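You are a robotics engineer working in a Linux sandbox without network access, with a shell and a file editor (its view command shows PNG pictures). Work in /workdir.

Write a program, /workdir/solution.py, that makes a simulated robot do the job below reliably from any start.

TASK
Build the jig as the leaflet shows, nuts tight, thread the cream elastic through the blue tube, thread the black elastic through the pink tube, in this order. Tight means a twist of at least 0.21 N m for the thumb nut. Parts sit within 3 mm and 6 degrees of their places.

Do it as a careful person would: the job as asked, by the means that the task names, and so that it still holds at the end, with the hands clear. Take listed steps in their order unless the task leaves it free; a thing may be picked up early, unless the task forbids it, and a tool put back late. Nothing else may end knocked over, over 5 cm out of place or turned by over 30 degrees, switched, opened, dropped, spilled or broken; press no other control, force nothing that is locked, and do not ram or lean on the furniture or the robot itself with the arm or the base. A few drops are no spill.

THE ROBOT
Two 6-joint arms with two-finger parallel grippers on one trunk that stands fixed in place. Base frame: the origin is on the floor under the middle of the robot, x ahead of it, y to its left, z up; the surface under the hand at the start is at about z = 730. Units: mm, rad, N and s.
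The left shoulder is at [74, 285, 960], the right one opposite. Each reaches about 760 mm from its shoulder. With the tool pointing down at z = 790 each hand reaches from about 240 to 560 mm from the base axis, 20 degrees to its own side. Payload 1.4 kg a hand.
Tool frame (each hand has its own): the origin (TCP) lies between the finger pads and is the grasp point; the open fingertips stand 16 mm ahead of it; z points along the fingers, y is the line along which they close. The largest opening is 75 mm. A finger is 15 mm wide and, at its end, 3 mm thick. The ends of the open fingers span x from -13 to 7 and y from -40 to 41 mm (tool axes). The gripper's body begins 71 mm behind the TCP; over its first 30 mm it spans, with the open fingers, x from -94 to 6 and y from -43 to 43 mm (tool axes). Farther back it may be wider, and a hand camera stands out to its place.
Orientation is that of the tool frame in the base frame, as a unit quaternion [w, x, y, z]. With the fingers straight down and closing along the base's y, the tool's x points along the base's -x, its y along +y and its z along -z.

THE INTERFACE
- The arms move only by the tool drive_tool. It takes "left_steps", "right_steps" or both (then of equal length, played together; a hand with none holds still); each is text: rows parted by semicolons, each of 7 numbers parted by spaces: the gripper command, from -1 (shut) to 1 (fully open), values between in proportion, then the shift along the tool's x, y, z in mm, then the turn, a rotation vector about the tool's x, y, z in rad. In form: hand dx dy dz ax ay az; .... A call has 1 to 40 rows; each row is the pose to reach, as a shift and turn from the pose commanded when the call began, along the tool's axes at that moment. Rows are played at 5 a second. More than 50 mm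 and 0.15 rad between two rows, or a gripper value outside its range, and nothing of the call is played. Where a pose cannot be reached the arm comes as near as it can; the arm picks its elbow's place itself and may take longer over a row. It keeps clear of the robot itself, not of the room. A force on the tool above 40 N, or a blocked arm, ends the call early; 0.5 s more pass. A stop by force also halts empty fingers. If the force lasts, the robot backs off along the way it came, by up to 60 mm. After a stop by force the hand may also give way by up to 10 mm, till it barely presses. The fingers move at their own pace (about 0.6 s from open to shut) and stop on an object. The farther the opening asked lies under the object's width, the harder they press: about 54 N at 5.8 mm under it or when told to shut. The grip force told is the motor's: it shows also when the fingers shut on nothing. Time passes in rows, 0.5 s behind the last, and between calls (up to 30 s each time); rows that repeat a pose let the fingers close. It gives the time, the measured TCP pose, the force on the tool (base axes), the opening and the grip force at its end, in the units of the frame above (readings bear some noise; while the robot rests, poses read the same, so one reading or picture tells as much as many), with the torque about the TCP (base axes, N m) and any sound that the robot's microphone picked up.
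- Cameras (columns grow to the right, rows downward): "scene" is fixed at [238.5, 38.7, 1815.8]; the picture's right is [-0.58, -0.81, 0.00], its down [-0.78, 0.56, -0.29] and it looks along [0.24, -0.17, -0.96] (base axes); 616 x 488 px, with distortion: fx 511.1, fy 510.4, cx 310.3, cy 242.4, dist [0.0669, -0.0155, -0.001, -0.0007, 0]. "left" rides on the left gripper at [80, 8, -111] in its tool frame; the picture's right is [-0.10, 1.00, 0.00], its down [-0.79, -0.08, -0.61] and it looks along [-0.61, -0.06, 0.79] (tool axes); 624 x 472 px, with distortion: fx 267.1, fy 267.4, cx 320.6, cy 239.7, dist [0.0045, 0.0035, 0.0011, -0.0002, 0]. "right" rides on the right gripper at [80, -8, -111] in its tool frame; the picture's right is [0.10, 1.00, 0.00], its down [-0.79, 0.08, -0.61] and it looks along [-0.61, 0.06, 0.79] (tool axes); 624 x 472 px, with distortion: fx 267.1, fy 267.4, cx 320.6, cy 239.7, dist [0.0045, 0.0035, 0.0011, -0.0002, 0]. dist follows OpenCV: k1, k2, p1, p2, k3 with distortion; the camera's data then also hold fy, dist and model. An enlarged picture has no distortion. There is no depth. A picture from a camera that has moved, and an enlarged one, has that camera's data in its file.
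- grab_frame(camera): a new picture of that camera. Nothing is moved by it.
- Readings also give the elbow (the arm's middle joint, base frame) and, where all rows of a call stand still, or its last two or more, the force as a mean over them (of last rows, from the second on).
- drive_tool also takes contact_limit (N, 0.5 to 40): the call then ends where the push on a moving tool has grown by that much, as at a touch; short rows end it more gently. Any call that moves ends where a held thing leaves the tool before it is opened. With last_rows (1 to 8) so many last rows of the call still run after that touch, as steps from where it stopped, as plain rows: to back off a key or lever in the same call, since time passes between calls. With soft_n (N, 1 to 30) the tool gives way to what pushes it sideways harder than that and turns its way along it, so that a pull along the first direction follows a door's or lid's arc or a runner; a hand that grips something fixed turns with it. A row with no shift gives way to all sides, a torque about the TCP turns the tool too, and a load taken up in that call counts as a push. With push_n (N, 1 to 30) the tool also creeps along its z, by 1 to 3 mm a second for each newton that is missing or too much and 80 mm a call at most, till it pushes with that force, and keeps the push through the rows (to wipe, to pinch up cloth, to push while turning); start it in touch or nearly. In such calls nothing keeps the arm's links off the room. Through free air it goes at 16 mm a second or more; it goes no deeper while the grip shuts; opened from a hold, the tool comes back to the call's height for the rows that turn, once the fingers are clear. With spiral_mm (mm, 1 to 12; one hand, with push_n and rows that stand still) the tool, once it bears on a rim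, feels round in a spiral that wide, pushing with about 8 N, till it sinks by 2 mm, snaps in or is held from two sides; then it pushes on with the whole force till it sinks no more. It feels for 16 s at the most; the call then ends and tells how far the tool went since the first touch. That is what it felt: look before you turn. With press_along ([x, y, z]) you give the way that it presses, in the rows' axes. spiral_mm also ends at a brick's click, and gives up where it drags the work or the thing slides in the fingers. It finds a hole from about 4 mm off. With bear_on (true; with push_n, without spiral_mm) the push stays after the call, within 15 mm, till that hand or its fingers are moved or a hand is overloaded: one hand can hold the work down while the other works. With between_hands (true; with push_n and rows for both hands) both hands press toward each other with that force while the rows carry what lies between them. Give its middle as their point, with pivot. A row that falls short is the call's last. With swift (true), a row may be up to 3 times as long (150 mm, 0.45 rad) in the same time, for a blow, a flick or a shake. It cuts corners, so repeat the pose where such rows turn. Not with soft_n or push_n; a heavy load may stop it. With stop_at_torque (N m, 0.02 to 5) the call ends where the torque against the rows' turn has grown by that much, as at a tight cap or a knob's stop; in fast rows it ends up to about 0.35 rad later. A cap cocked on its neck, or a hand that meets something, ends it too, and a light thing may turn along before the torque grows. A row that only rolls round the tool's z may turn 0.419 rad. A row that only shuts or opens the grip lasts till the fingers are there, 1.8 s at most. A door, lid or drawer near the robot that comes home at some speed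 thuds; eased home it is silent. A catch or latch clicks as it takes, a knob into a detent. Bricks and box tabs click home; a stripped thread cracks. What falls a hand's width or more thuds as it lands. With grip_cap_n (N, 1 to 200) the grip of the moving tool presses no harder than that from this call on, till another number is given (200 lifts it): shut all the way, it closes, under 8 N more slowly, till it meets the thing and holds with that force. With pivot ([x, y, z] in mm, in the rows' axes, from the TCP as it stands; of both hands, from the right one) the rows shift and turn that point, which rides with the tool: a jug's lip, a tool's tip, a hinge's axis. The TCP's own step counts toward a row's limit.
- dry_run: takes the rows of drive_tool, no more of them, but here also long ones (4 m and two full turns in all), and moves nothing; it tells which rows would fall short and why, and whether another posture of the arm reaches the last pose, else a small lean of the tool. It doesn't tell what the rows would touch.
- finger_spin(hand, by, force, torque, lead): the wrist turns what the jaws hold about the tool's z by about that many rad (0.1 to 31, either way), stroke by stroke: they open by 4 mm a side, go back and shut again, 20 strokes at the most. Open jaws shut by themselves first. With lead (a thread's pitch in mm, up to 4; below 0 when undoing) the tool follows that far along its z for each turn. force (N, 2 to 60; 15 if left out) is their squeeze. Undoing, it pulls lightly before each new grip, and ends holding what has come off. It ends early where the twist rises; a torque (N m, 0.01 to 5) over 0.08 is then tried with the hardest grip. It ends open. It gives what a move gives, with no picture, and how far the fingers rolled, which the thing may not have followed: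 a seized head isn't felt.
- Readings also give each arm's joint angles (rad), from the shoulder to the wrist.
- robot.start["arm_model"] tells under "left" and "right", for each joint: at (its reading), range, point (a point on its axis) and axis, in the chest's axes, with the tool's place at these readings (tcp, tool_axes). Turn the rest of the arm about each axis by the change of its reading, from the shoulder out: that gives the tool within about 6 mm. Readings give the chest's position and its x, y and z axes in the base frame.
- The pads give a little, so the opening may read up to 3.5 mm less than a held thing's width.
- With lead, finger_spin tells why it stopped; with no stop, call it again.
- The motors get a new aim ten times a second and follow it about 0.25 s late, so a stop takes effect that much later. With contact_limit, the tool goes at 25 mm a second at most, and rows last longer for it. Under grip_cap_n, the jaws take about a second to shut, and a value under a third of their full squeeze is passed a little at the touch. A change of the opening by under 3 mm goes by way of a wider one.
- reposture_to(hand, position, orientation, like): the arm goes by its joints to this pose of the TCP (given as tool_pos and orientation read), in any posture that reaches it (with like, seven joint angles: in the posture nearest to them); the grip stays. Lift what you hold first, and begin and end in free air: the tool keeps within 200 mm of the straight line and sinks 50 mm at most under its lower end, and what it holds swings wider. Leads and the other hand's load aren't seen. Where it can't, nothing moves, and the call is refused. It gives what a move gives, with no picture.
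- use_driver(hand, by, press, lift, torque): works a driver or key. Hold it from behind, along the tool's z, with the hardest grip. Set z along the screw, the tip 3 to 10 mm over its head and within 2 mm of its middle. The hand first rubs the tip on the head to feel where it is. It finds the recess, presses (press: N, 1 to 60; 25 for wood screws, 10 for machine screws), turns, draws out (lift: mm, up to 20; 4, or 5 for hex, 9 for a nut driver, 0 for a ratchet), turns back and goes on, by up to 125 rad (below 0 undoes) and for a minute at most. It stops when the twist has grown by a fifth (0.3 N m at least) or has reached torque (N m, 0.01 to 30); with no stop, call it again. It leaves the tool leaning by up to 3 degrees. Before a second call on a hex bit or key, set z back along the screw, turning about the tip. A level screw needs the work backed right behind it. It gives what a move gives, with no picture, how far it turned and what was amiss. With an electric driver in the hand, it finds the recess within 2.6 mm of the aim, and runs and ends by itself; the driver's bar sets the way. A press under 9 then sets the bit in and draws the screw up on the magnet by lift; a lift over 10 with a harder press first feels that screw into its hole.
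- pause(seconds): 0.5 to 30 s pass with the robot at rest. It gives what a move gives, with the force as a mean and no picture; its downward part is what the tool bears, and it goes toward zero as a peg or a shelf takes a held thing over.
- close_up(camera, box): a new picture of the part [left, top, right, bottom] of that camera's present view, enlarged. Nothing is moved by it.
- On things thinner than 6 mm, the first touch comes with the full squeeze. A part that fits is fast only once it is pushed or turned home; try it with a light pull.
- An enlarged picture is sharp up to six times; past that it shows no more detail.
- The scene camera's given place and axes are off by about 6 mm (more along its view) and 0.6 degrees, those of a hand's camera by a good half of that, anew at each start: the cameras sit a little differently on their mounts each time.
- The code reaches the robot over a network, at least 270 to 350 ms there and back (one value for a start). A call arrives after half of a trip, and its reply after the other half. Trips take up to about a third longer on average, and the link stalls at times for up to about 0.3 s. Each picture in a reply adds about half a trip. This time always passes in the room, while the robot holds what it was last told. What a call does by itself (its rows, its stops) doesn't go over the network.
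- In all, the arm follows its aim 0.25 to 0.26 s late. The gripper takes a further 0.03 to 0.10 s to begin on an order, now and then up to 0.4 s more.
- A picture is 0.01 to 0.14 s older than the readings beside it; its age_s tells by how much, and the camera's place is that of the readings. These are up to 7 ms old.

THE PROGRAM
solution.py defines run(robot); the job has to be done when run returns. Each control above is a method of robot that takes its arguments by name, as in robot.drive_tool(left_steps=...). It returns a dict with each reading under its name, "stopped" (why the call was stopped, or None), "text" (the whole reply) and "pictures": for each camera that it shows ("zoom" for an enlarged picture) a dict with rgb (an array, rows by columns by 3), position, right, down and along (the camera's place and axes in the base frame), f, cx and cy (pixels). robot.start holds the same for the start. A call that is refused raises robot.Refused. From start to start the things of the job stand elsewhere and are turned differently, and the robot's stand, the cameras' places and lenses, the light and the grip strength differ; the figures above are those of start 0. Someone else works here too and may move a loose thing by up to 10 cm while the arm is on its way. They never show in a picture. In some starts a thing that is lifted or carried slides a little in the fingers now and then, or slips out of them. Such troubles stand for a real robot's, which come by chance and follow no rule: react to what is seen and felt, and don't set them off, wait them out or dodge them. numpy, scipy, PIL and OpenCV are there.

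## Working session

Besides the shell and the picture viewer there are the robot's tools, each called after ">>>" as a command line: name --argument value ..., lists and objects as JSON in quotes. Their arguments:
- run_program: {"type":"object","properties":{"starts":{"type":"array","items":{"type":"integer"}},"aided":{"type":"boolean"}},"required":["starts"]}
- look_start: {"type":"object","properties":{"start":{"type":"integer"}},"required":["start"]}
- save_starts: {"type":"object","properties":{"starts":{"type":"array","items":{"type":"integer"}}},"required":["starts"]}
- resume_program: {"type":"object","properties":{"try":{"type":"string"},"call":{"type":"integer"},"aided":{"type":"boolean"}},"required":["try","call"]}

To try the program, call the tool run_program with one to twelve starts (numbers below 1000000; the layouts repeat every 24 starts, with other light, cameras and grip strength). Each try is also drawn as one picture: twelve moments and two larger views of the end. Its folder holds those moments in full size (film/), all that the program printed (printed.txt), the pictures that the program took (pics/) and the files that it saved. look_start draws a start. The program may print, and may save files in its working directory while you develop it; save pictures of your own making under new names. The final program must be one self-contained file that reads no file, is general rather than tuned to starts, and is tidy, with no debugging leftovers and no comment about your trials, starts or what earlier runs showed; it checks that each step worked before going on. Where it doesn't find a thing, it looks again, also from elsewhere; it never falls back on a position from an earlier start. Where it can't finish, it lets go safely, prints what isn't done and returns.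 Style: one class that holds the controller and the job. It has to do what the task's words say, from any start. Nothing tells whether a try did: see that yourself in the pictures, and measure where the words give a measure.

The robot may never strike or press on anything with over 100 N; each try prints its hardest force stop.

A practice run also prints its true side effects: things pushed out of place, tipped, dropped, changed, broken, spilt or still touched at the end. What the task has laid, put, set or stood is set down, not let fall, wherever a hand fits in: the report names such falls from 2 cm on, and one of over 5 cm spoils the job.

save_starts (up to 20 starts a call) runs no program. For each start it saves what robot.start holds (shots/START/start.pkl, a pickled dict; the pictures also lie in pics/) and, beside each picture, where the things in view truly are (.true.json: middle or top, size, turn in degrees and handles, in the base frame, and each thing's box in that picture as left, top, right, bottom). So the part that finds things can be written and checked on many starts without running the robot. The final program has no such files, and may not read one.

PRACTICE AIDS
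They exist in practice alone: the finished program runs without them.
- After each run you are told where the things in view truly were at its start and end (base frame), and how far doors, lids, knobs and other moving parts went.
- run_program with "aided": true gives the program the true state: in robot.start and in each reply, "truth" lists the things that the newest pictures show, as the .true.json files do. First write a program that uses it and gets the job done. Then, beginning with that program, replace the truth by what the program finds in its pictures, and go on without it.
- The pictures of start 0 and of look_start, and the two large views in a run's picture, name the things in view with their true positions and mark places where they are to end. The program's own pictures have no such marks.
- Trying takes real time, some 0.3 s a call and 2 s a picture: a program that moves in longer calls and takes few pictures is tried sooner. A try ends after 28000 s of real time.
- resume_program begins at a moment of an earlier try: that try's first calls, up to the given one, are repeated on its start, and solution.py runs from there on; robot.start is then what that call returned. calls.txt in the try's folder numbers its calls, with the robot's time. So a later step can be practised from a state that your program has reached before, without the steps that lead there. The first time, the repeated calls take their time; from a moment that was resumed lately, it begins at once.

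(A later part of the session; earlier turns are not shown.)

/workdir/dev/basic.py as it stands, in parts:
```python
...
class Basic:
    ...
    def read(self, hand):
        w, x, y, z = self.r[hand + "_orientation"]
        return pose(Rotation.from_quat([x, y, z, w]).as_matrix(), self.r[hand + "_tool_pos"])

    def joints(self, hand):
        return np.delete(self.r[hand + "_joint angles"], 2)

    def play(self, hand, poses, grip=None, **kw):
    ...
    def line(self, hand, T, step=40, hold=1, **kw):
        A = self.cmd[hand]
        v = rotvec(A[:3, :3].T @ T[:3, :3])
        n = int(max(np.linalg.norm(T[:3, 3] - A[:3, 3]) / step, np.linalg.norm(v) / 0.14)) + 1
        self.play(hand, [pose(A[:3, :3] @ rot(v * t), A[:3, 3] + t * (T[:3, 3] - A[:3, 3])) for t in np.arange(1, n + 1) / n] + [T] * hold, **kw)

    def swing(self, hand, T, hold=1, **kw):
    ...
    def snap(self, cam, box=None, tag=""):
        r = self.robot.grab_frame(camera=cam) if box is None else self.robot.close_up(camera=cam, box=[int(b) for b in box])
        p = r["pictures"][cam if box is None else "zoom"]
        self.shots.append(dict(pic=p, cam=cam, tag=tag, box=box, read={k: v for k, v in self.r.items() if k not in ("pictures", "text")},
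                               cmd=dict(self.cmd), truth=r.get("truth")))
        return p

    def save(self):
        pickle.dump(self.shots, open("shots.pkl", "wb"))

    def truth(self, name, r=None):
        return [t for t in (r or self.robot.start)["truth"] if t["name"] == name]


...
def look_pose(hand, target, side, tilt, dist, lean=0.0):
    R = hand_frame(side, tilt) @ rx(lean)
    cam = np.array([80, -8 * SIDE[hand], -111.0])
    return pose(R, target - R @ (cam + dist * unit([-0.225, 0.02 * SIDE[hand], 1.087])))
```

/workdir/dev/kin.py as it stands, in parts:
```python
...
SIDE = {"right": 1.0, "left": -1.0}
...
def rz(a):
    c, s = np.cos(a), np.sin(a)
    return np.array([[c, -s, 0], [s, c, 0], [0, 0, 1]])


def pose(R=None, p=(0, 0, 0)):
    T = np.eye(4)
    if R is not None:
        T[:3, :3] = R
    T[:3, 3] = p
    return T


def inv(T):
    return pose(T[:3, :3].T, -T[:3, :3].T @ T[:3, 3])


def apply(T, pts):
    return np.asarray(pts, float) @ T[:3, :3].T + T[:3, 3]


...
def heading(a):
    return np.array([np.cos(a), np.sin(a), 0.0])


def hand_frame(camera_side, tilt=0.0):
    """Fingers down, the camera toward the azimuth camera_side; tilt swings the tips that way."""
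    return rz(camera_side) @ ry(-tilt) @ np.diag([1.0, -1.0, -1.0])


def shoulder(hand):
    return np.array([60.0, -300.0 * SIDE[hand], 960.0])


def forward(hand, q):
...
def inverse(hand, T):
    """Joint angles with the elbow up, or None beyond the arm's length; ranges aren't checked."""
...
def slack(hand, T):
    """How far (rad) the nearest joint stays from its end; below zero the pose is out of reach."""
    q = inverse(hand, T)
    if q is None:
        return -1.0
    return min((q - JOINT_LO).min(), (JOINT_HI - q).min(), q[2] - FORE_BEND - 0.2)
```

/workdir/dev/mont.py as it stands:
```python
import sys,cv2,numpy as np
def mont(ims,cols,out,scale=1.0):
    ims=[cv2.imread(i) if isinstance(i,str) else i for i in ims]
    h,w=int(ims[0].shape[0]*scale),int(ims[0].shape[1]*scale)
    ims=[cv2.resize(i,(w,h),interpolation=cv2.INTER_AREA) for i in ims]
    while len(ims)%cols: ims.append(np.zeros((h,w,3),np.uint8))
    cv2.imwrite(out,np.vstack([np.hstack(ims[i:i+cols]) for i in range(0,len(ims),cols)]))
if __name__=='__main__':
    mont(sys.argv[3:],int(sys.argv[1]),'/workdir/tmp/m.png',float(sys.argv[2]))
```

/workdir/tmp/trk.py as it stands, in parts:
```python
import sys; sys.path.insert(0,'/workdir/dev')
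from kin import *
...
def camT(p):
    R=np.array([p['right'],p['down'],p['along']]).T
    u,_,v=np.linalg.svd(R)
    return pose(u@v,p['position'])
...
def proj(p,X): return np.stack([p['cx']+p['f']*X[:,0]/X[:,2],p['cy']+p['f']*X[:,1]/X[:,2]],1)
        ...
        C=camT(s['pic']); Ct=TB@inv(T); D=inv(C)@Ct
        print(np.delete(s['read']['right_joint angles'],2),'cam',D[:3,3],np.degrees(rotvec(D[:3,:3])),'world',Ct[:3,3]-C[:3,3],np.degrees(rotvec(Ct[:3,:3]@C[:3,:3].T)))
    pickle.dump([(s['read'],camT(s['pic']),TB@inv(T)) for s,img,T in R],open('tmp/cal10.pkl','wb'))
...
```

View /workdir/tmp/m.png

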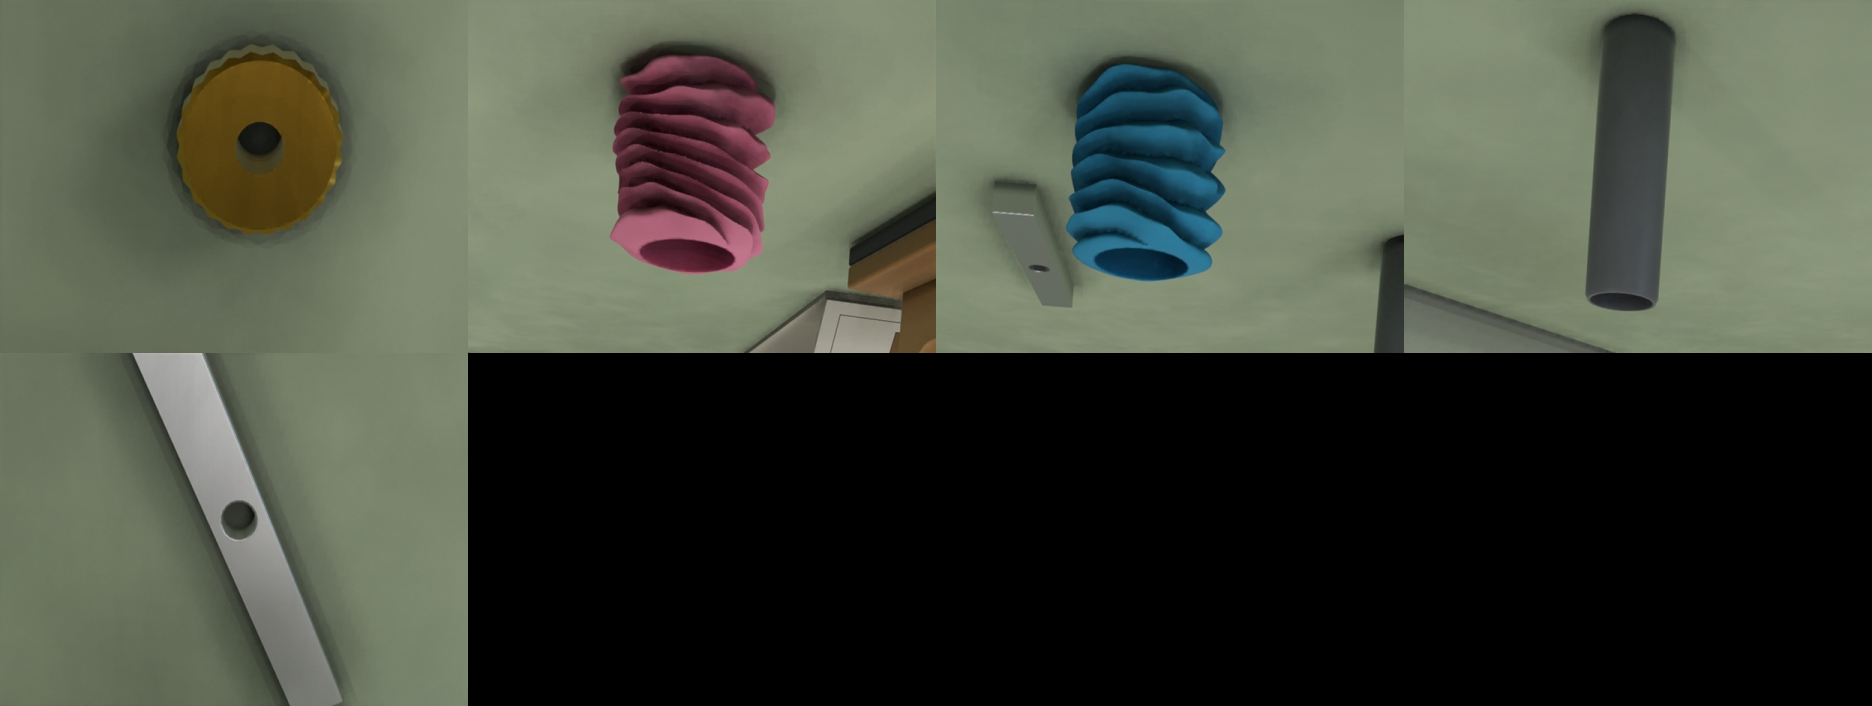

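```bash
cd /workdir; cat > tmp/g.py <<'E'
import sys; sys.path.insert(0,'/workdir/dev'); sys.path.insert(0,'tmp')
from trk import *
from mont import mont
S=pickle.load(open('runs/006_start10/shots.pkl','rb'))
DQ = np.radians([-0.24, 0.27, -0.45, 1.31, 0.15, -3.04])
ims=[]
for k,s in enumerate([s for s in S if s['tag']=='grip']):
    p=s['pic']; T=forward('right',np.delete(s['read']['right_joint angles'],2)+DQ); C=inv(camT(p))@T
    print('eye in tool',inv(C)[:3,3], s['read']['right_width'])
    # rectify on plane
    a,z=np.meshgrid(np.arange(-140,140,.5),np.arange(-300,40,.5))
    X=np.stack([a*0-(0 if k==0 else 0),a,z],-1) if k<2 else np.stack([a,a*0,z],-1)
    uv=proj(p,apply(C,X.reshape(-1,3))).reshape(*a.shape,2).astype(np.float32)
    im=cv2.remap(((p['rgb'][...,::-1]/255)**.55*255).astype(np.uint8),uv[...,0],uv[...,1],cv2.INTER_LINEAR)
    for v in range(-120,140,40): cv2.line(im,((v+140)*2,0),((v+140)*2,680),(0,0,255) if v==0 else (0,200,200),1); cv2.putText(im,str(v),((v+140)*2,12),0,.4,(0,0,255))
    for v in range(-280,40,40): cv2.line(im,(0,(v+300)*2),(560,(v+300)*2),(0,0,255) if v==0 else (0,200,200),1); cv2.putText(im,str(v),(0,(v+300)*2),0,.4,(0,0,255))
    ims.append(im)
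mont([ims[0],ims[2],ims[3]],3,'tmp/m.png')
mont([s['pic']['rgb'][...,::-1] for s in S if s['tag']=='fingers'][:2],2,'tmp/m2.png')
E
python3 tmp/g.py
```

```text
eye in tool [-714.69   23.9  -187.46] 75.0
eye in tool [-715.57   23.68 -183.13] 0.0
eye in tool [  21.03  716.08 -182.87] 74.8
eye in tool [ -42.15 -718.16 -190.46] 0.0
```

View /workdir/tmp/m.png

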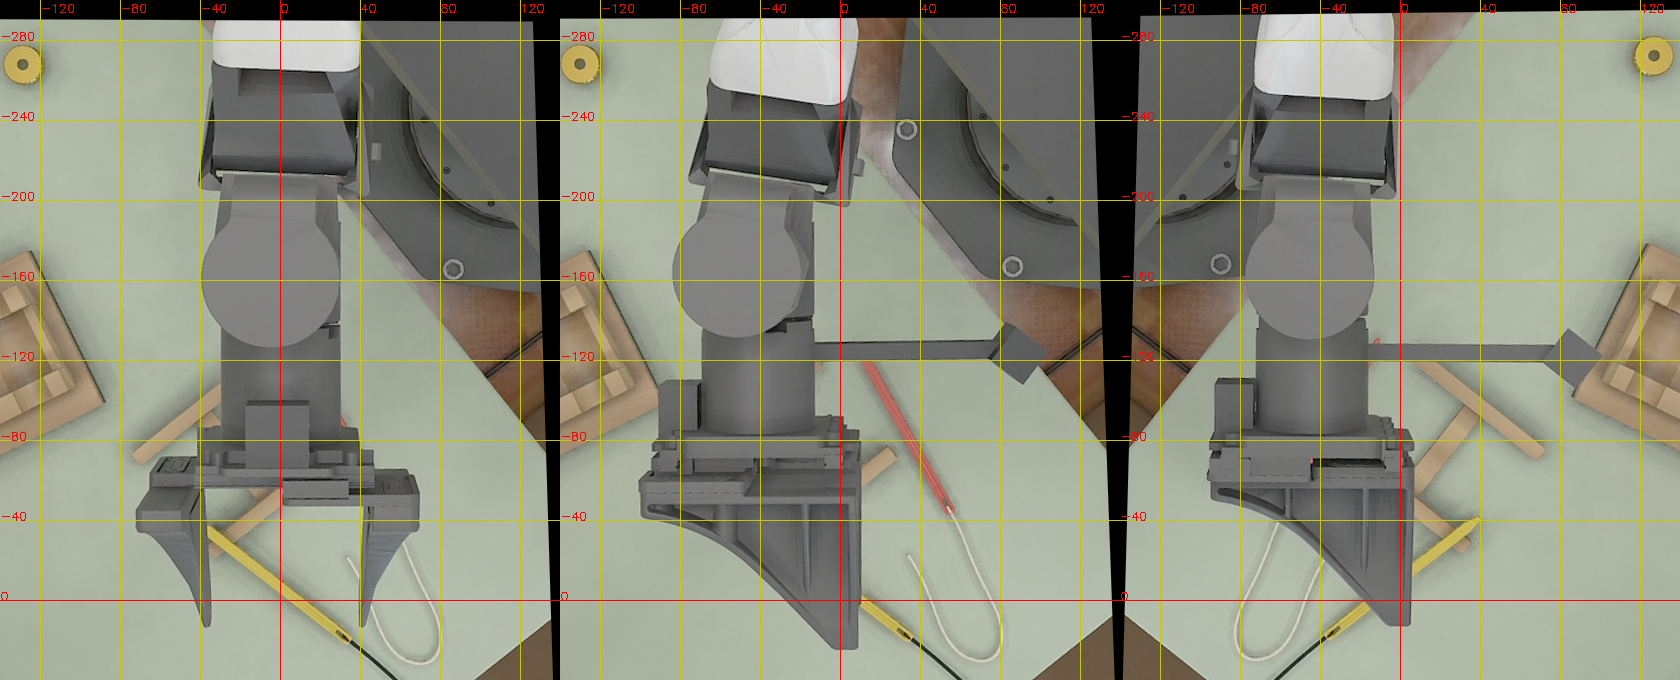

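View /workdir/tmp/m2.png

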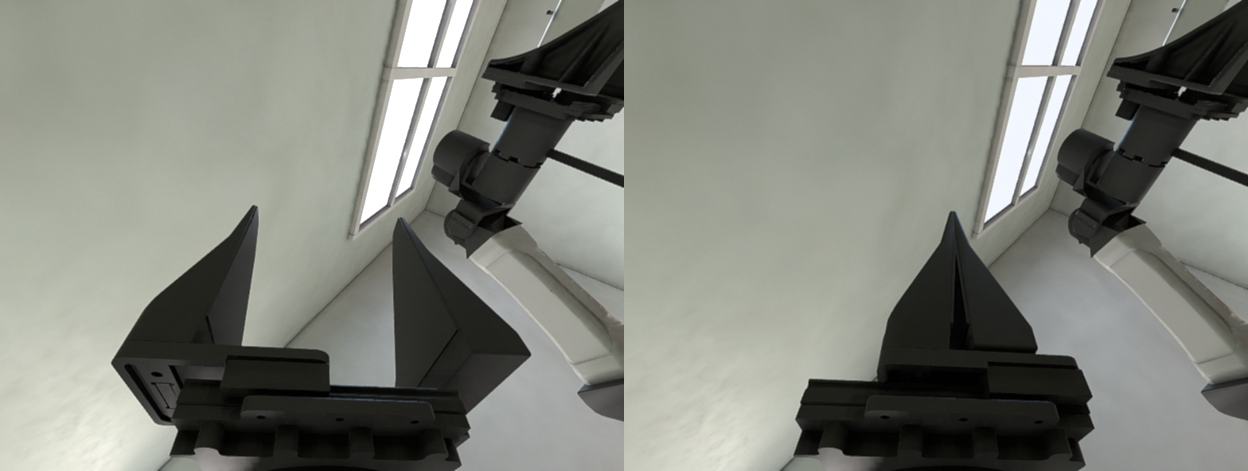

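```bash
cd /workdir
cat > dev/e3.py <<'E'

DQ = np.radians([-0.24, 0.27, -0.45, 1.31, 0.15, -3.04])
def cm(T): return forward("right", inverse("right", T) - DQ)
def run(robot):
    b = Basic(robot)
    h = "right"
    b.swing("left", pose(hand_frame(np.radians(200)), [300, 400, 980]))
    def now(): return forward(h, b.joints(h) + DQ)
    def settle(T, n=2):
        for i in range(n):
            e = T[:3, 3] - now()[:3, 3]
            C = b.cmd[h].copy(); C[:3, 3] += e; b.line(h, C, hold=1)
            print("  err", e, "->", T[:3, 3] - now()[:3, 3])
    def say(t):
        print(t, now()[:3, 3], "cmd-meas", b.cmd[h][:3, 3] - b.read(h)[:3, 3], b.r["right_contact_force"], b.r["right_moment"], b.r["right_width"], b.r["right_grasp_force"], [(t["centre"], t["yaw"], t["tilt"]) for t in b.truth("jig base", b.r)])
    B = pose(rz(np.radians(78)), [551, -114, 730])
    G = pose(hand_frame(np.pi / 2, np.radians(-25)), [-34.5, 0, 63.5])
    T = B @ G; A = T.copy(); A[2, 3] += 70
    b.swing(h, cm(A), grip=0.0, hold=2); settle(A, 1); b.snap(h)
    b.line(h, cm(T), step=15, hold=2); settle(T); say("down"); b.snap(h)
    b.play(h, [b.cmd[h]] * 3, grip=-1); say("gripped")
    for k in range(4):
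        C = b.cmd[h].copy(); C[2, 3] += 6; b.line(h, C, step=3, hold=3); say("lift")
    b.snap(h); b.snap("scene", [190, 170, 340, 300])
    C = b.cmd[h].copy(); C[0, 3] -= 70; b.line(h, C, step=8, hold=3); say("drag")
    C = b.cmd[h].copy(); C[:3, :3] = rz(0.6) @ C[:3, :3]; b.line(h, C, hold=3); say("turn")
    b.snap(h)
    C = b.cmd[h].copy(); C[2, 3] -= 24; b.line(h, C, step=4, hold=3); say("lower")
    b.play(h, [b.cmd[h]] * 3, grip=0); say("open")
    C = b.cmd[h].copy(); C[2, 3] += 100; b.line(h, C, hold=1); say("up")
    b.snap(h)
    b.save()
E
cat dev/kin.py dev/basic.py dev/e3.py > solution.py
```

```text
(no output)
```

>>> run_program --starts '[10]' --aided true

```text
start 10: the program ran to its end; ended at 39 s after 22 calls; force stops 0; side effects: none; picture: runs/007_start10/film.png
truly, at the start (base frame, mm): jig base middle [551.0, -114.0, 782.0], turned 78.0 degrees; bunched blue tube middle [491.0, -453.0, 754.0], turned 104.0 degrees; guide pipe middle [403.0, -605.0, 774.0], turned 127.0 degrees; clamp bar middle [351.0, -500.0, 736.0], turned 85.0 degrees; bunched pink tube middle [513.0, -273.0, 754.0], turned -165.0 degrees; guide pipe middle [612.0, -376.0, 774.0], turned -75.0 degrees; clamp bar middle [598.0, -539.0, 736.0], turned 74.0 degrees; thumb nut middle [387.0, -393.0, 738.0], turned -93.0 degrees; thumb nut middle [374.0, -273.0, 738.0], turned -43.0 degrees; cream elastic middle [406.0, 227.0, 732.0]; blue tube top [491.0, -453.0, 754.0], turned 104.0 degrees; black elastic middle [462.0, 290.0, 728.0]; pink tube top [513.0, -273.0, 754.0], turned -165.0 degrees; bodkin middle [358.0, 96.0, 732.0], turned -100.0 degrees; bodkin middle [471.0, 153.0, 740.0], turned -78.0 degrees
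truly, at the end (base frame, mm): jig base middle [480.0, -118.0, 782.0], turned 106.0 degrees; bunched blue tube middle [491.0, -453.0, 754.0], turned 104.0 degrees; guide pipe middle [403.0, -605.0, 774.0], turned 127.0 degrees; clamp bar middle [351.0, -500.0, 736.0], turned 85.0 degrees; bunched pink tube middle [513.0, -273.0, 754.0], turned -165.0 degrees; guide pipe middle [612.0, -376.0, 774.0], turned -75.0 degrees; clamp bar middle [598.0, -539.0, 736.0], turned 74.0 degrees; thumb nut middle [387.0, -393.0, 738.0], turned -93.0 degrees; thumb nut middle [374.0, -273.0, 738.0], turned -43.0 degrees; cream elastic middle [406.0, 227.0, 732.0]; blue tube top [491.0, -453.0, 754.0], turned 104.0 degrees; black elastic middle [462.0, 290.0, 728.0]; pink tube top [513.0, -273.0, 754.0], turned -165.0 degrees; bodkin middle [358.0, 96.0, 732.0], turned -100.0 degrees; bodkin middle [471.0, 153.0, 740.0], turned -78.0 degrees; leaflet middle [795.0, 15.0, 863.0], turned -95.0 degrees
```

```bash
cd /workdir; d=$(ls -d runs/* | tail -1); echo $d; cat $d/log.txt $d/printed.txt; python3 dev/mont.py 3 .8 $(ls $d/pics/*.png | tail -n +4)
```

```text
runs/007_start10
  err [ 9.544 -1.867 -2.953] -> [-4.479  0.197 -0.284]
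  err [ -2.083  -2.024 -11.578] -> [-0.758 -0.488 -2.558]
  err [-0.758 -0.488 -2.558] -> [-0.705 -0.469 -0.473]
down [ 544.532 -147.277  793.973] cmd-meas [ -3.397  -2.952 -14.4  ] [0.2, 0.3, 1.3] [0.02, 0.03, 0.02] 38.2 0.1 [([551.0, -114.0, 782.0], 78.0, 0)]
gripped [ 543.614 -150.067  792.731] cmd-meas [ -2.697   0.248 -13.4  ] [-0.5, 0.4, 5.8] [-0.1, 0.17, -0.08] 17.1 50.1 [([551.0, -114.0, 782.0], 78.0, 0)]
lift [ 543.689 -151.111  792.675] cmd-meas [-2.797  0.548 -7.8  ] [-0.7, -0.3, 3.2] [-0.02, 0.01, -0.04] 17.1 49.7 [([551.0, -114.0, 782.0], 78.0, 0)]
lift [ 544.004 -151.003  793.647] cmd-meas [-2.797  0.348 -2.2  ] [-0.1, 0.1, 0.0] [0.01, -0.15, -0.02] 17.1 50.1 [([551.0, -114.0, 782.0], 78.0, 0)]
lift [ 543.257 -150.19   793.535] cmd-meas [-2.597 -0.152  3.5  ] [-0.9, -0.3, -1.4] [-0.01, -0.23, 0.02] 17.1 49.4 [([551.0, -114.0, 782.0], 78.0, 0)]
lift [ 543.877 -151.047  793.821] cmd-meas [-2.397  0.348  9.3  ] [0.6, 0.5, -2.5] [0.01, -0.22, 0.01] 17.1 49.7 [([551.0, -114.0, 782.0], 78.0, 0)]
drag [ 493.03  -154.412  794.496] cmd-meas [-21.097   4.448   9.1  ] [9.2, 1.5, -6.1] [-0.18, 0.15, -0.18] 17.1 49.9 [([503.0, -121.0, 782.0], 75.0, 0)]
turn [ 489.017 -150.677  794.832] cmd-meas [-16.497   1.048   8.6  ] [6.4, 1.9, -4.0] [0.15, 0.17, -0.61] 17.1 49.7 [([480.0, -118.0, 782.0], 106.0, 0)]
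lower [ 489.041 -150.503  792.469] cmd-meas [-16.397   0.948 -13.4  ] [1.7, 0.9, 6.3] [-0.04, 0.24, -0.62] 17.1 50.0 [([480.0, -118.0, 782.0], 106.0, 0)]
open [ 488.545 -151.144  791.904] cmd-meas [-15.497   2.148 -12.5  ] [1.2, -0.9, 4.0] [0.01, 0.05, -0.02] 38.1 0.0 [([480.0, -118.0, 782.0], 106.0, 0)]
up [ 474.952 -153.341  875.807] cmd-meas [-1.897  3.148  4.2  ] [-1.0, -0.5, 0.5] [-0.01, -0.04, -0.04] 37.7 0.0 [([480.0, -118.0, 782.0], 106.0, 0)]
```

View /workdir/tmp/m.png

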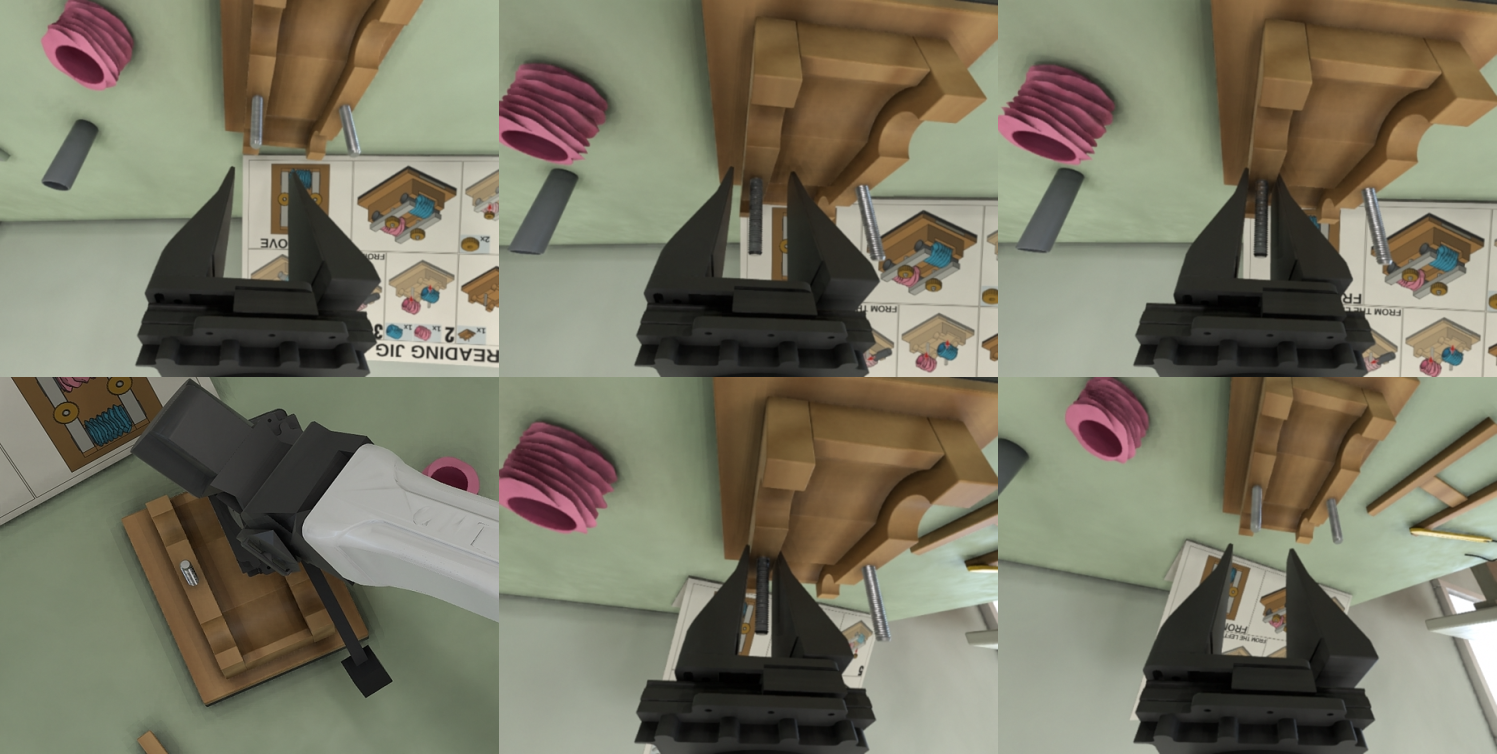

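```bash
cd /workdir
cat > dev/e4.py <<'E'

def run(robot):
    b = Basic(robot)
    h = "right"
    def view(h, name, X, side, tilt, dist, half):
        s = shoulder(h); rad = np.arctan2(X[1] - s[1], X[0] - s[0])
        T = look_pose(h, X, rad + np.radians(side), np.radians(tilt), dist, 0)
        print(name, slack(h, T), T[:3, 3])
        if slack(h, T) < 0.03: return
        up = b.cmd[h].copy(); up[2, 3] = max(up[2, 3], 900)
        if b.cmd[h][2, 3] < 899: b.line(h, up, hold=0)
        up = T.copy(); up[2, 3] = max(up[2, 3], 900); b.swing(h, up, hold=0); b.line(h, T, hold=2)
        b.snap(h, [320 - half * 1.32, 110 - half, 320 + half * 1.32, 110 + half], tag=name)
    for t in b.truth("bodkin"):
        X = np.array(t["centre"]); d = heading(np.radians(t["yaw"]))
        view("left", "bodkin", X, 180, -10 if X[0] < 500 else -30, 240, 75)
        view("left", "eye", X - 70 * d, 180, -20 if X[0] < 500 else -30, 220, 35)
    b.swing("left", pose(hand_frame(np.radians(200)), [300, 400, 980]))
    X = np.array(b.truth("jig base")[0]["centre"]); X[2] = 750
    view(h, "base", X, 180, -50, 330, 90)
    X = [np.array(t["centre"]) for t in b.truth("thumb nut") if t["centre"][0] > 600][0]
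    view(h, "nut", X, 180, -62, 230, 40)
    b.line(h, pose(b.cmd[h][:3, :3], b.cmd[h][:3, 3] + [0, 0, 80]))
    rng = np.random.default_rng(0); log = []
    for T in [pose(hand_frame(np.radians(200)), [430, -160, 900]), pose(hand_frame(np.radians(110), 0.6), [430, -160, 900])]:
        b.swing(h, T, hold=3); q0 = inverse(h, T); q = q0.copy(); log.append((q.copy(), inverse(h, b.read(h))))
        d = np.ones(6)
        for k in range(36):
            d = np.where(rng.random(6) < .2, -d, d); d = np.where(np.abs(q - q0) > .05, -np.sign(q - q0), d)
            if k % 6 != 5: q = q + d * rng.choice([.002, .004, .01, .025], 6)
            b.line(h, forward(h, q), hold=1)
            log.append((q.copy(), inverse(h, b.read(h))))
    pickle.dump(log, open("fric.pkl", "wb"))
    b.save()
E
cat dev/kin.py dev/basic.py dev/e4.py > solution.py; python3 -c "import matplotlib; print(matplotlib.__version__)"
```

```text
Traceback (most recent call last):
  File "<string>", line 1, in <module>
    import matplotlib; print(matplotlib.__version__)
    ^^^^^^^^^^^^^^^^^
ModuleNotFoundError: No module named 'matplotlib'
```

>>> run_program --starts '[3]' --aided true

```text
start 3: the program ran to its end; ended at 135 s after 98 calls; force stops 0; side effects: none; picture: runs/008_start3/film.png
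truly, at the start (base frame, mm): jig base middle [548.0, -140.0, 782.0], turned -90.0 degrees; bunched blue tube middle [362.0, -124.0, 754.0], turned -165.0 degrees; guide pipe middle [664.0, -516.0, 774.0], turned -163.0 degrees; clamp bar middle [538.0, -296.0, 736.0], turned -80.0 degrees; bunched pink tube middle [374.0, -339.0, 754.0], turned 128.0 degrees; guide pipe middle [342.0, -444.0, 774.0], turned 17.0 degrees; clamp bar middle [379.0, -566.0, 736.0], turned -37.0 degrees; thumb nut middle [683.0, -263.0, 738.0], turned -35.0 degrees; thumb nut middle [350.0, -261.0, 738.0], turned 105.0 degrees; cream elastic middle [431.0, 220.0, 732.0]; blue tube top [362.0, -124.0, 754.0], turned -165.0 degrees; black elastic middle [536.0, 233.0, 732.0]; pink tube top [374.0, -339.0, 754.0], turned 128.0 degrees; bodkin middle [395.0, 86.0, 732.0], turned -95.0 degrees; bodkin middle [590.0, 106.0, 732.0], turned -57.0 degrees
truly, at the end (base frame, mm): jig base middle [548.0, -140.0, 782.0], turned -90.0 degrees; bunched blue tube middle [362.0, -124.0, 754.0], turned -165.0 degrees; guide pipe middle [664.0, -516.0, 774.0], turned -163.0 degrees; clamp bar middle [538.0, -296.0, 736.0], turned -80.0 degrees; bunched pink tube middle [374.0, -339.0, 754.0], turned 128.0 degrees; guide pipe middle [342.0, -444.0, 774.0], turned 17.0 degrees; clamp bar middle [379.0, -566.0, 736.0], turned -37.0 degrees; thumb nut middle [683.0, -263.0, 738.0], turned -35.0 degrees; thumb nut middle [350.0, -261.0, 738.0], turned 105.0 degrees; cream elastic middle [431.0, 220.0, 732.0]; blue tube top [362.0, -124.0, 754.0], turned -165.0 degrees; black elastic middle [536.0, 233.0, 732.0]; pink tube top [374.0, -339.0, 754.0], turned 128.0 degrees; bodkin middle [395.0, 86.0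, 732.0], turned -95.0 degrees; bodkin middle [590.0, 106.0, 732.0], turned -57.0 degrees; leaflet middle [845.0, -94.0, 863.0], turned -98.0 degrees
```

```bash
cd /workdir; d=$(ls -d runs/* | tail -1); echo $d; cat $d/log.txt $d/printed.txt; python3 dev/mont.py 3 .9 $(ls $d/pics/*zoom.png); python3 -c "
import pickle,numpy as np
np.set_printoptions(linewidth=200,suppress=True)
L=np.array(pickle.load(open('$d/fric.pkl','rb')))*1000
for a in (L[:37],L[37:]):
  for j in range(6):
    print('j',j+1,'dcmd',' '.join('%3.0f'%v for v in np.r_[0,np.diff(a[:,0,j])])); print('    dq  ',' '.join('%3.0f'%v for v in np.r_[0,np.diff(a[:,1,j])])); print('    c-q ',' '.join('%3.0f'%v for v in a[:,0,j]-a[:,1,j]))
"
```

```text
runs/008_start3
bodkin 0.6808351984182068 [400.905  77.865 859.542]
eye 1.0629285236467634 [397.292 152.961 842.215]
bodkin 0.8598688687019569 [556.028 114.52  855.05 ]
eye 1.1469804536661197 [530.046 166.524 840.119]
base 0.5600699022024966 [ 400.985 -186.039  896.385]
nut 0.9113420465547415 [ 597.773 -264.198  821.088]
j 1 dcmd   0  10  25   4  10  10   0 -25 -25   2   2   2   0 -10   4   2   4  25   0   4  10 -10 -10  -2   0  -4  -2   4  10 -25   0 -10  -4 -10 -10   4   0
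    dq     0   8  28   4  11   8  -0 -10 -30   1   1   0   0  -3   1  -1   3  20   0   3   9  -2  -5  -2  -0  -3  -3   1   6 -18   0 -13  -1 -11  -8   1  -0
    c-q    8   9   6   6   5   8   8  -7  -3  -2  -1   1   0  -6  -3  -0   1   6   6   7   7  -0  -5  -5  -5  -6  -5  -2   2  -6  -6  -3  -6  -5  -6  -3  -3
j 2 dcmd   0  10   2  10  10  10   0  25  -2  -4  -4 -25   0  -2  -2 -25  -4  -4   0  -2 -25 -25   4  10   0   2 -25  10  25  10   0   4  10  25  10  25   0
    dq     0  14   7  -0  15   8  -1  27   1   2  -1  -3   4  -0  -1 -21  -3  -5  -1  -2 -22 -23  -3   1  -2  -1  -6   1   1   1  -0   2   8  19  17  29  -0
    c-q   21  16  12  22  17  19  19  17  15   9   5 -17 -21 -22 -23 -27 -28 -27 -26 -26 -29 -31 -24 -15 -14 -10 -29 -20   4  13  13  16  18  24  17  14  14
j 3 dcmd   0 -25   2 -25 -25  10   0  10  25  25   4   2   0  25  -4  -2  -4  -2   0  -4  -2  10 -25  -4   0 -10 -25  -4 -25   4   0  10   4   4  25   4   0
    dq     0 -30  -8 -10 -38   3   1  -1  31  17  15   1  -6  18   6  -4   5  -5   2  -1  -3  -4   3 -19   2  -3 -21  -7 -28   1   0  -1   3   6  10  10   0
    c-q  -20 -16  -5 -21  -7   0  -1  10   4  12   1   2   8  15   5   6  -3  -0  -2  -5  -4  11 -17  -2  -4 -11 -15 -13 -10  -7  -7   4   5   3  18  12  11
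j 4 dcmd   0 -10 -25   4  10   4   0  -2 -25 -10  10  25   0  10  25   2  25  25   0  -4 -10 -25 -25  -2   0  -4 -25  -4   4  25   0  25 -25 -10  -2 -10   0
    dq     0   2 -11 -12   9   1  -1   5 -17  -5  -0   6  10  12  20   6  23  22  -0   1   2 -19 -28  -0  -2  -5 -24  -9  -1  21  -0  27  -9 -17   1  -6  -0
    c-q   13   1 -13   3   5   8   9   2  -6 -10  -0  19   8   7  12   8   9  12  12   7  -5 -11  -9 -10  -8  -7  -8  -3   2   5   5   4 -12  -5  -8 -12 -11
j 5 dcmd   0  10  -2  -4  -4 -25   0  25   2   4  10  25   0   2  10  -2 -25 -25   0   4  10  25  10 -10   0 -25  -4  -2 -10 -25   0 -10  -2 -10  -4   4   0
    dq     0   7  -1   2  -0 -13  -2   9  -1   5  11  22   0   4   9  -0  -8 -26  -0   0   1  19   6   0   0 -12  -5  -3  -5 -26   0 -15  -2  -6  -4  -0  -0
    c-q    8  11  10   4   1 -11 -10   6  10   9   7  11  10   8   9   7 -10  -8  -8  -5   5  11  14   4   4  -9  -8  -7 -11 -10 -10  -5  -5  -9  -9  -4  -4
j 6 dcmd   0  10  10  25  -4  -4   0  -2  -4 -25 -10  25   0  10   2   2  10  -2   0   4   4 -10  10 -25   0   2   2 -10  25   2   0   2  -2 -25  -4  25   0
    dq     0   6  14  28   1  -2  -0   0  -1 -17 -11   3  -2  13   2  -1  11   5   0   1   2  -0  -2  -7  -2   1   0  -3   4   6   0   2  -1  -7 -11   8   2
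    c-q    8  12   8   5   0  -2  -2  -4  -6 -14 -13   9  11   8   8  11  10   4   3   6   9  -1  11  -8  -6  -5  -3 -10  11   6   6   6   5 -13  -6  11   9
j 1 dcmd   0  10  -4 -10  25  10   0 -25 -25  -4 -10 -25   0  10   2  10   2   4   0   2   4  25   2   2   0 -10   2  25   4   4   0  10   4   4  -4  -2   0
    dq     0   4  -2  -5  11  11   0 -12 -26  -2  -9 -27   0   5  -0   6  -0   8   0  -0   4  30  -0   1   0  -3   1  20   2   1   0  13   3   1   1   0  -1
    c-q   -3   3   1  -4  10  10   9  -4  -3  -5  -5  -3  -3   1   4   7  10   6   6   8   8   3   5   6   6  -1  -0   4   6   9   9   5   6   9   5   3   3
j 2 dcmd   0  25   4  25 -10  -4   0  -4   2  -2 -25  -4   0  25   2  10   2  10   0 -10  -2  -4 -10 -25   0  -4 -25  -2  10   4   0  -2 -25 -25  25  10   0
    dq     0   3   2   1   1  -3   0  -1   1  -0  -2   2   0   1  -1   1  -2   5  -0  -2   3  -2   3  -6  -3  -7 -17  -2  -1  -1  -0  -2  -5 -36  -1  -1   2
    c-q  -32 -10  -8  17   6   5   4   1   2   1 -22 -28 -28  -4  -2   8  12  17  17   9   4   2 -11 -30 -28 -25 -33 -33 -22 -18 -18 -18 -38 -27  -1   9   7
j 3 dcmd   0  25  10  -4  -4 -10   0  -2 -10  -4 -10  25   0   4   2  -4  -4 -25   0  10  10  10  25   4   0  -2  -4 -10  -4 -10   0   2  25  10 -25 -10   0
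    dq     0  34   3   4  -4   4  -1   2 -23   1  -7   5   0   2   7  -0   5 -24   0   1   2  16  20  10   4  -2  -4   0 -11   0   1   1  -6  19  -7  -5  -7
    c-q   16   7  14   6   5  -9  -8 -12   2  -3  -6  13  13  15  10   6  -3  -4  -4   4  13   7  12   6   2   2   2  -8  -2 -12 -13 -11  19  10  -8 -13  -7
j 4 dcmd   0   4 -25  -2  -2  25   0  -2  10  25  25  -2   0 -25 -10 -10 -25 -25   0   2 -25  10  10  25   0  25 -10  -2 -10  -2   0  25   4 -10  -4  10   0
    dq     0  -1 -13 -11  -1  -1   2   0  24  13  29   2   0 -10 -14  -8 -21 -22  -0  -7 -22  -2   4  21  -2  19  15  -1  -9  -6  -2  10   9   1  -4  -1   2
    c-q  -14  -9 -21 -11 -12  13  12   9  -4   7   4  -1  -1 -16 -12 -14 -18 -20 -20 -11 -14  -2   4   8  10  16  -9 -10 -11  -6  -5  10   5  -6  -6   4   2
j 5 dcmd   0 -10 -25  -4  -2 -25   0  10   4   2  25  -4   0  -4 -10 -25   2   2   0   4  10  25  10   2   0  10  -2  -2 -25  -2   0   2   4  25   4   2   0
    dq     0  -7 -27  -6  -1 -25   1   1   1  -1  12   3   0  -0  -1 -13  -3  -0  -0   0  -0  14   9   3  -1  12   1  -2  -4  -5  -2   1  -1   9   7   4   0
    c-q  -16 -19 -17 -15 -17 -17 -17  -9  -6  -2  11   4   4   0  -9 -21 -16 -13 -13 -10   1  11  12  11  12   9   7   6 -15 -12 -10  -9  -4  13  10   8   8
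j 6 dcmd   0  10   2  10  10  25   0  -2 -10   2  10 -25   0 -25 -10 -10 -10  10   0  -2  25  10  10  -4   0 -10  -4  -4  -2 -10   0  -2  -4  -2 -10 -10   0
    dq     0  14   2  15   7  22   2  -0  -2  -2   6  -7   0 -26  -4 -12 -12  -1   0   1  11  15   5   3   3  -4  -0  -0  -5 -11   0  -5  -2   1 -11  -6  -3
    c-q   14  10  11   6   9  12  10   9   1   5   9  -9  -9  -8 -14 -12 -10   0  -0  -3  10   5  10   3   0  -6 -10 -14 -10  -9  -9  -7  -9 -12 -10 -14 -11
```

View /workdir/tmp/m.png

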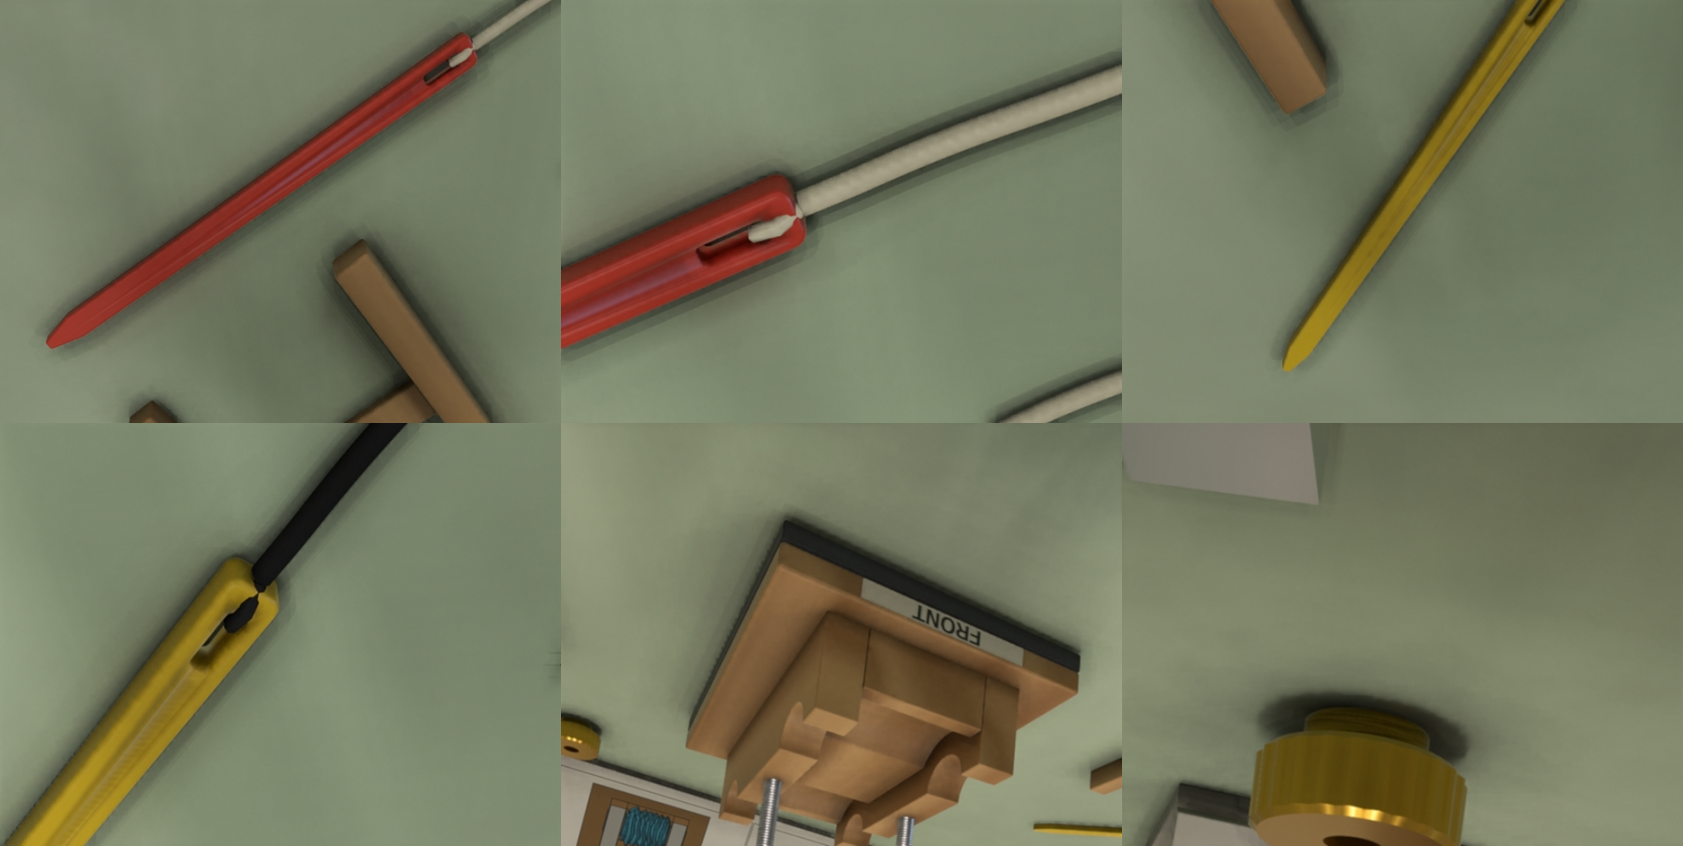

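```bash
cd /workdir
cat > dev/e5.py <<'E'

def run(robot):
    b = Basic(robot)
    FULL = [0, 0, 624, 472]
    def at(h, az, r, z, side, tilt):
        az = np.radians(az) * SIDE[h]
        return pose(hand_frame(az + np.radians(side) * SIDE[h], np.radians(tilt)), shoulder(h) * [1, 1, 0] + r * heading(az) + [0, 0, z])
    def go(h, T, **kw):
        if slack(h, T) < 0.03: print("no", h, T[:3, 3], slack(h, T)); return False
        b.swing(h, T, hold=2, **kw); return True
    X = np.array(b.truth("jig base")[0]["centre"]); X[2] = 765
    def calib(h, views):
        s = shoulder(h); rad = np.arctan2(X[1] - s[1], X[0] - s[0])
        for side, tilt, lean, dist in views:
            k = SIDE[h]
            T = look_pose(h, X, rad + k * np.radians(side), np.radians(tilt), dist, k * lean)
            if go(h, T): b.snap(h, [170, 0, 470, 227], tag="cal")
    go("left", at("left", 0, 260, 990, 180, 0))
    b.snap("left", [220, 160, 420, 311], tag="tips")
    b.grip["left"] = -1
    for a in [(-20, 260, 990, 180, 0), (25, 260, 990, 180, 0), (25, 430, 960, 180, -5)]:
        if go("left", at("left", *a)): b.snap("left", FULL, tag="survey")
    calib("left", [(180, -40, 0, 330), (130, -25, -.5, 320), (230, -25, .5, 320), (180, -50, .35, 320)])
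    go("left", at("left", -25, 260, 990, 180, 0))
    go("right", at("right", -30, 300, 980, 180, 0))
    b.snap("right", [220, 160, 420, 311], tag="tips")
    b.grip["right"] = -1
    for a in [(-30, 280, 990, 180, 0), (-25, 470, 950, 180, -8), (5, 480, 950, 180, -8), (25, 280, 990, 180, 0)]:
        if go("right", at("right", *a)): b.snap("right", FULL, tag="survey")
    calib("right", [(180, -45, 0, 320), (100, -10, -.45, 300), (100, 25, -.35, 300), (180, -22, 0, 300), (260, -10, .45, 300), (260, 25, .35, 300)])
    b.save()
E
cat dev/kin.py dev/basic.py dev/e5.py > solution.py
```

```text
(no output)
```

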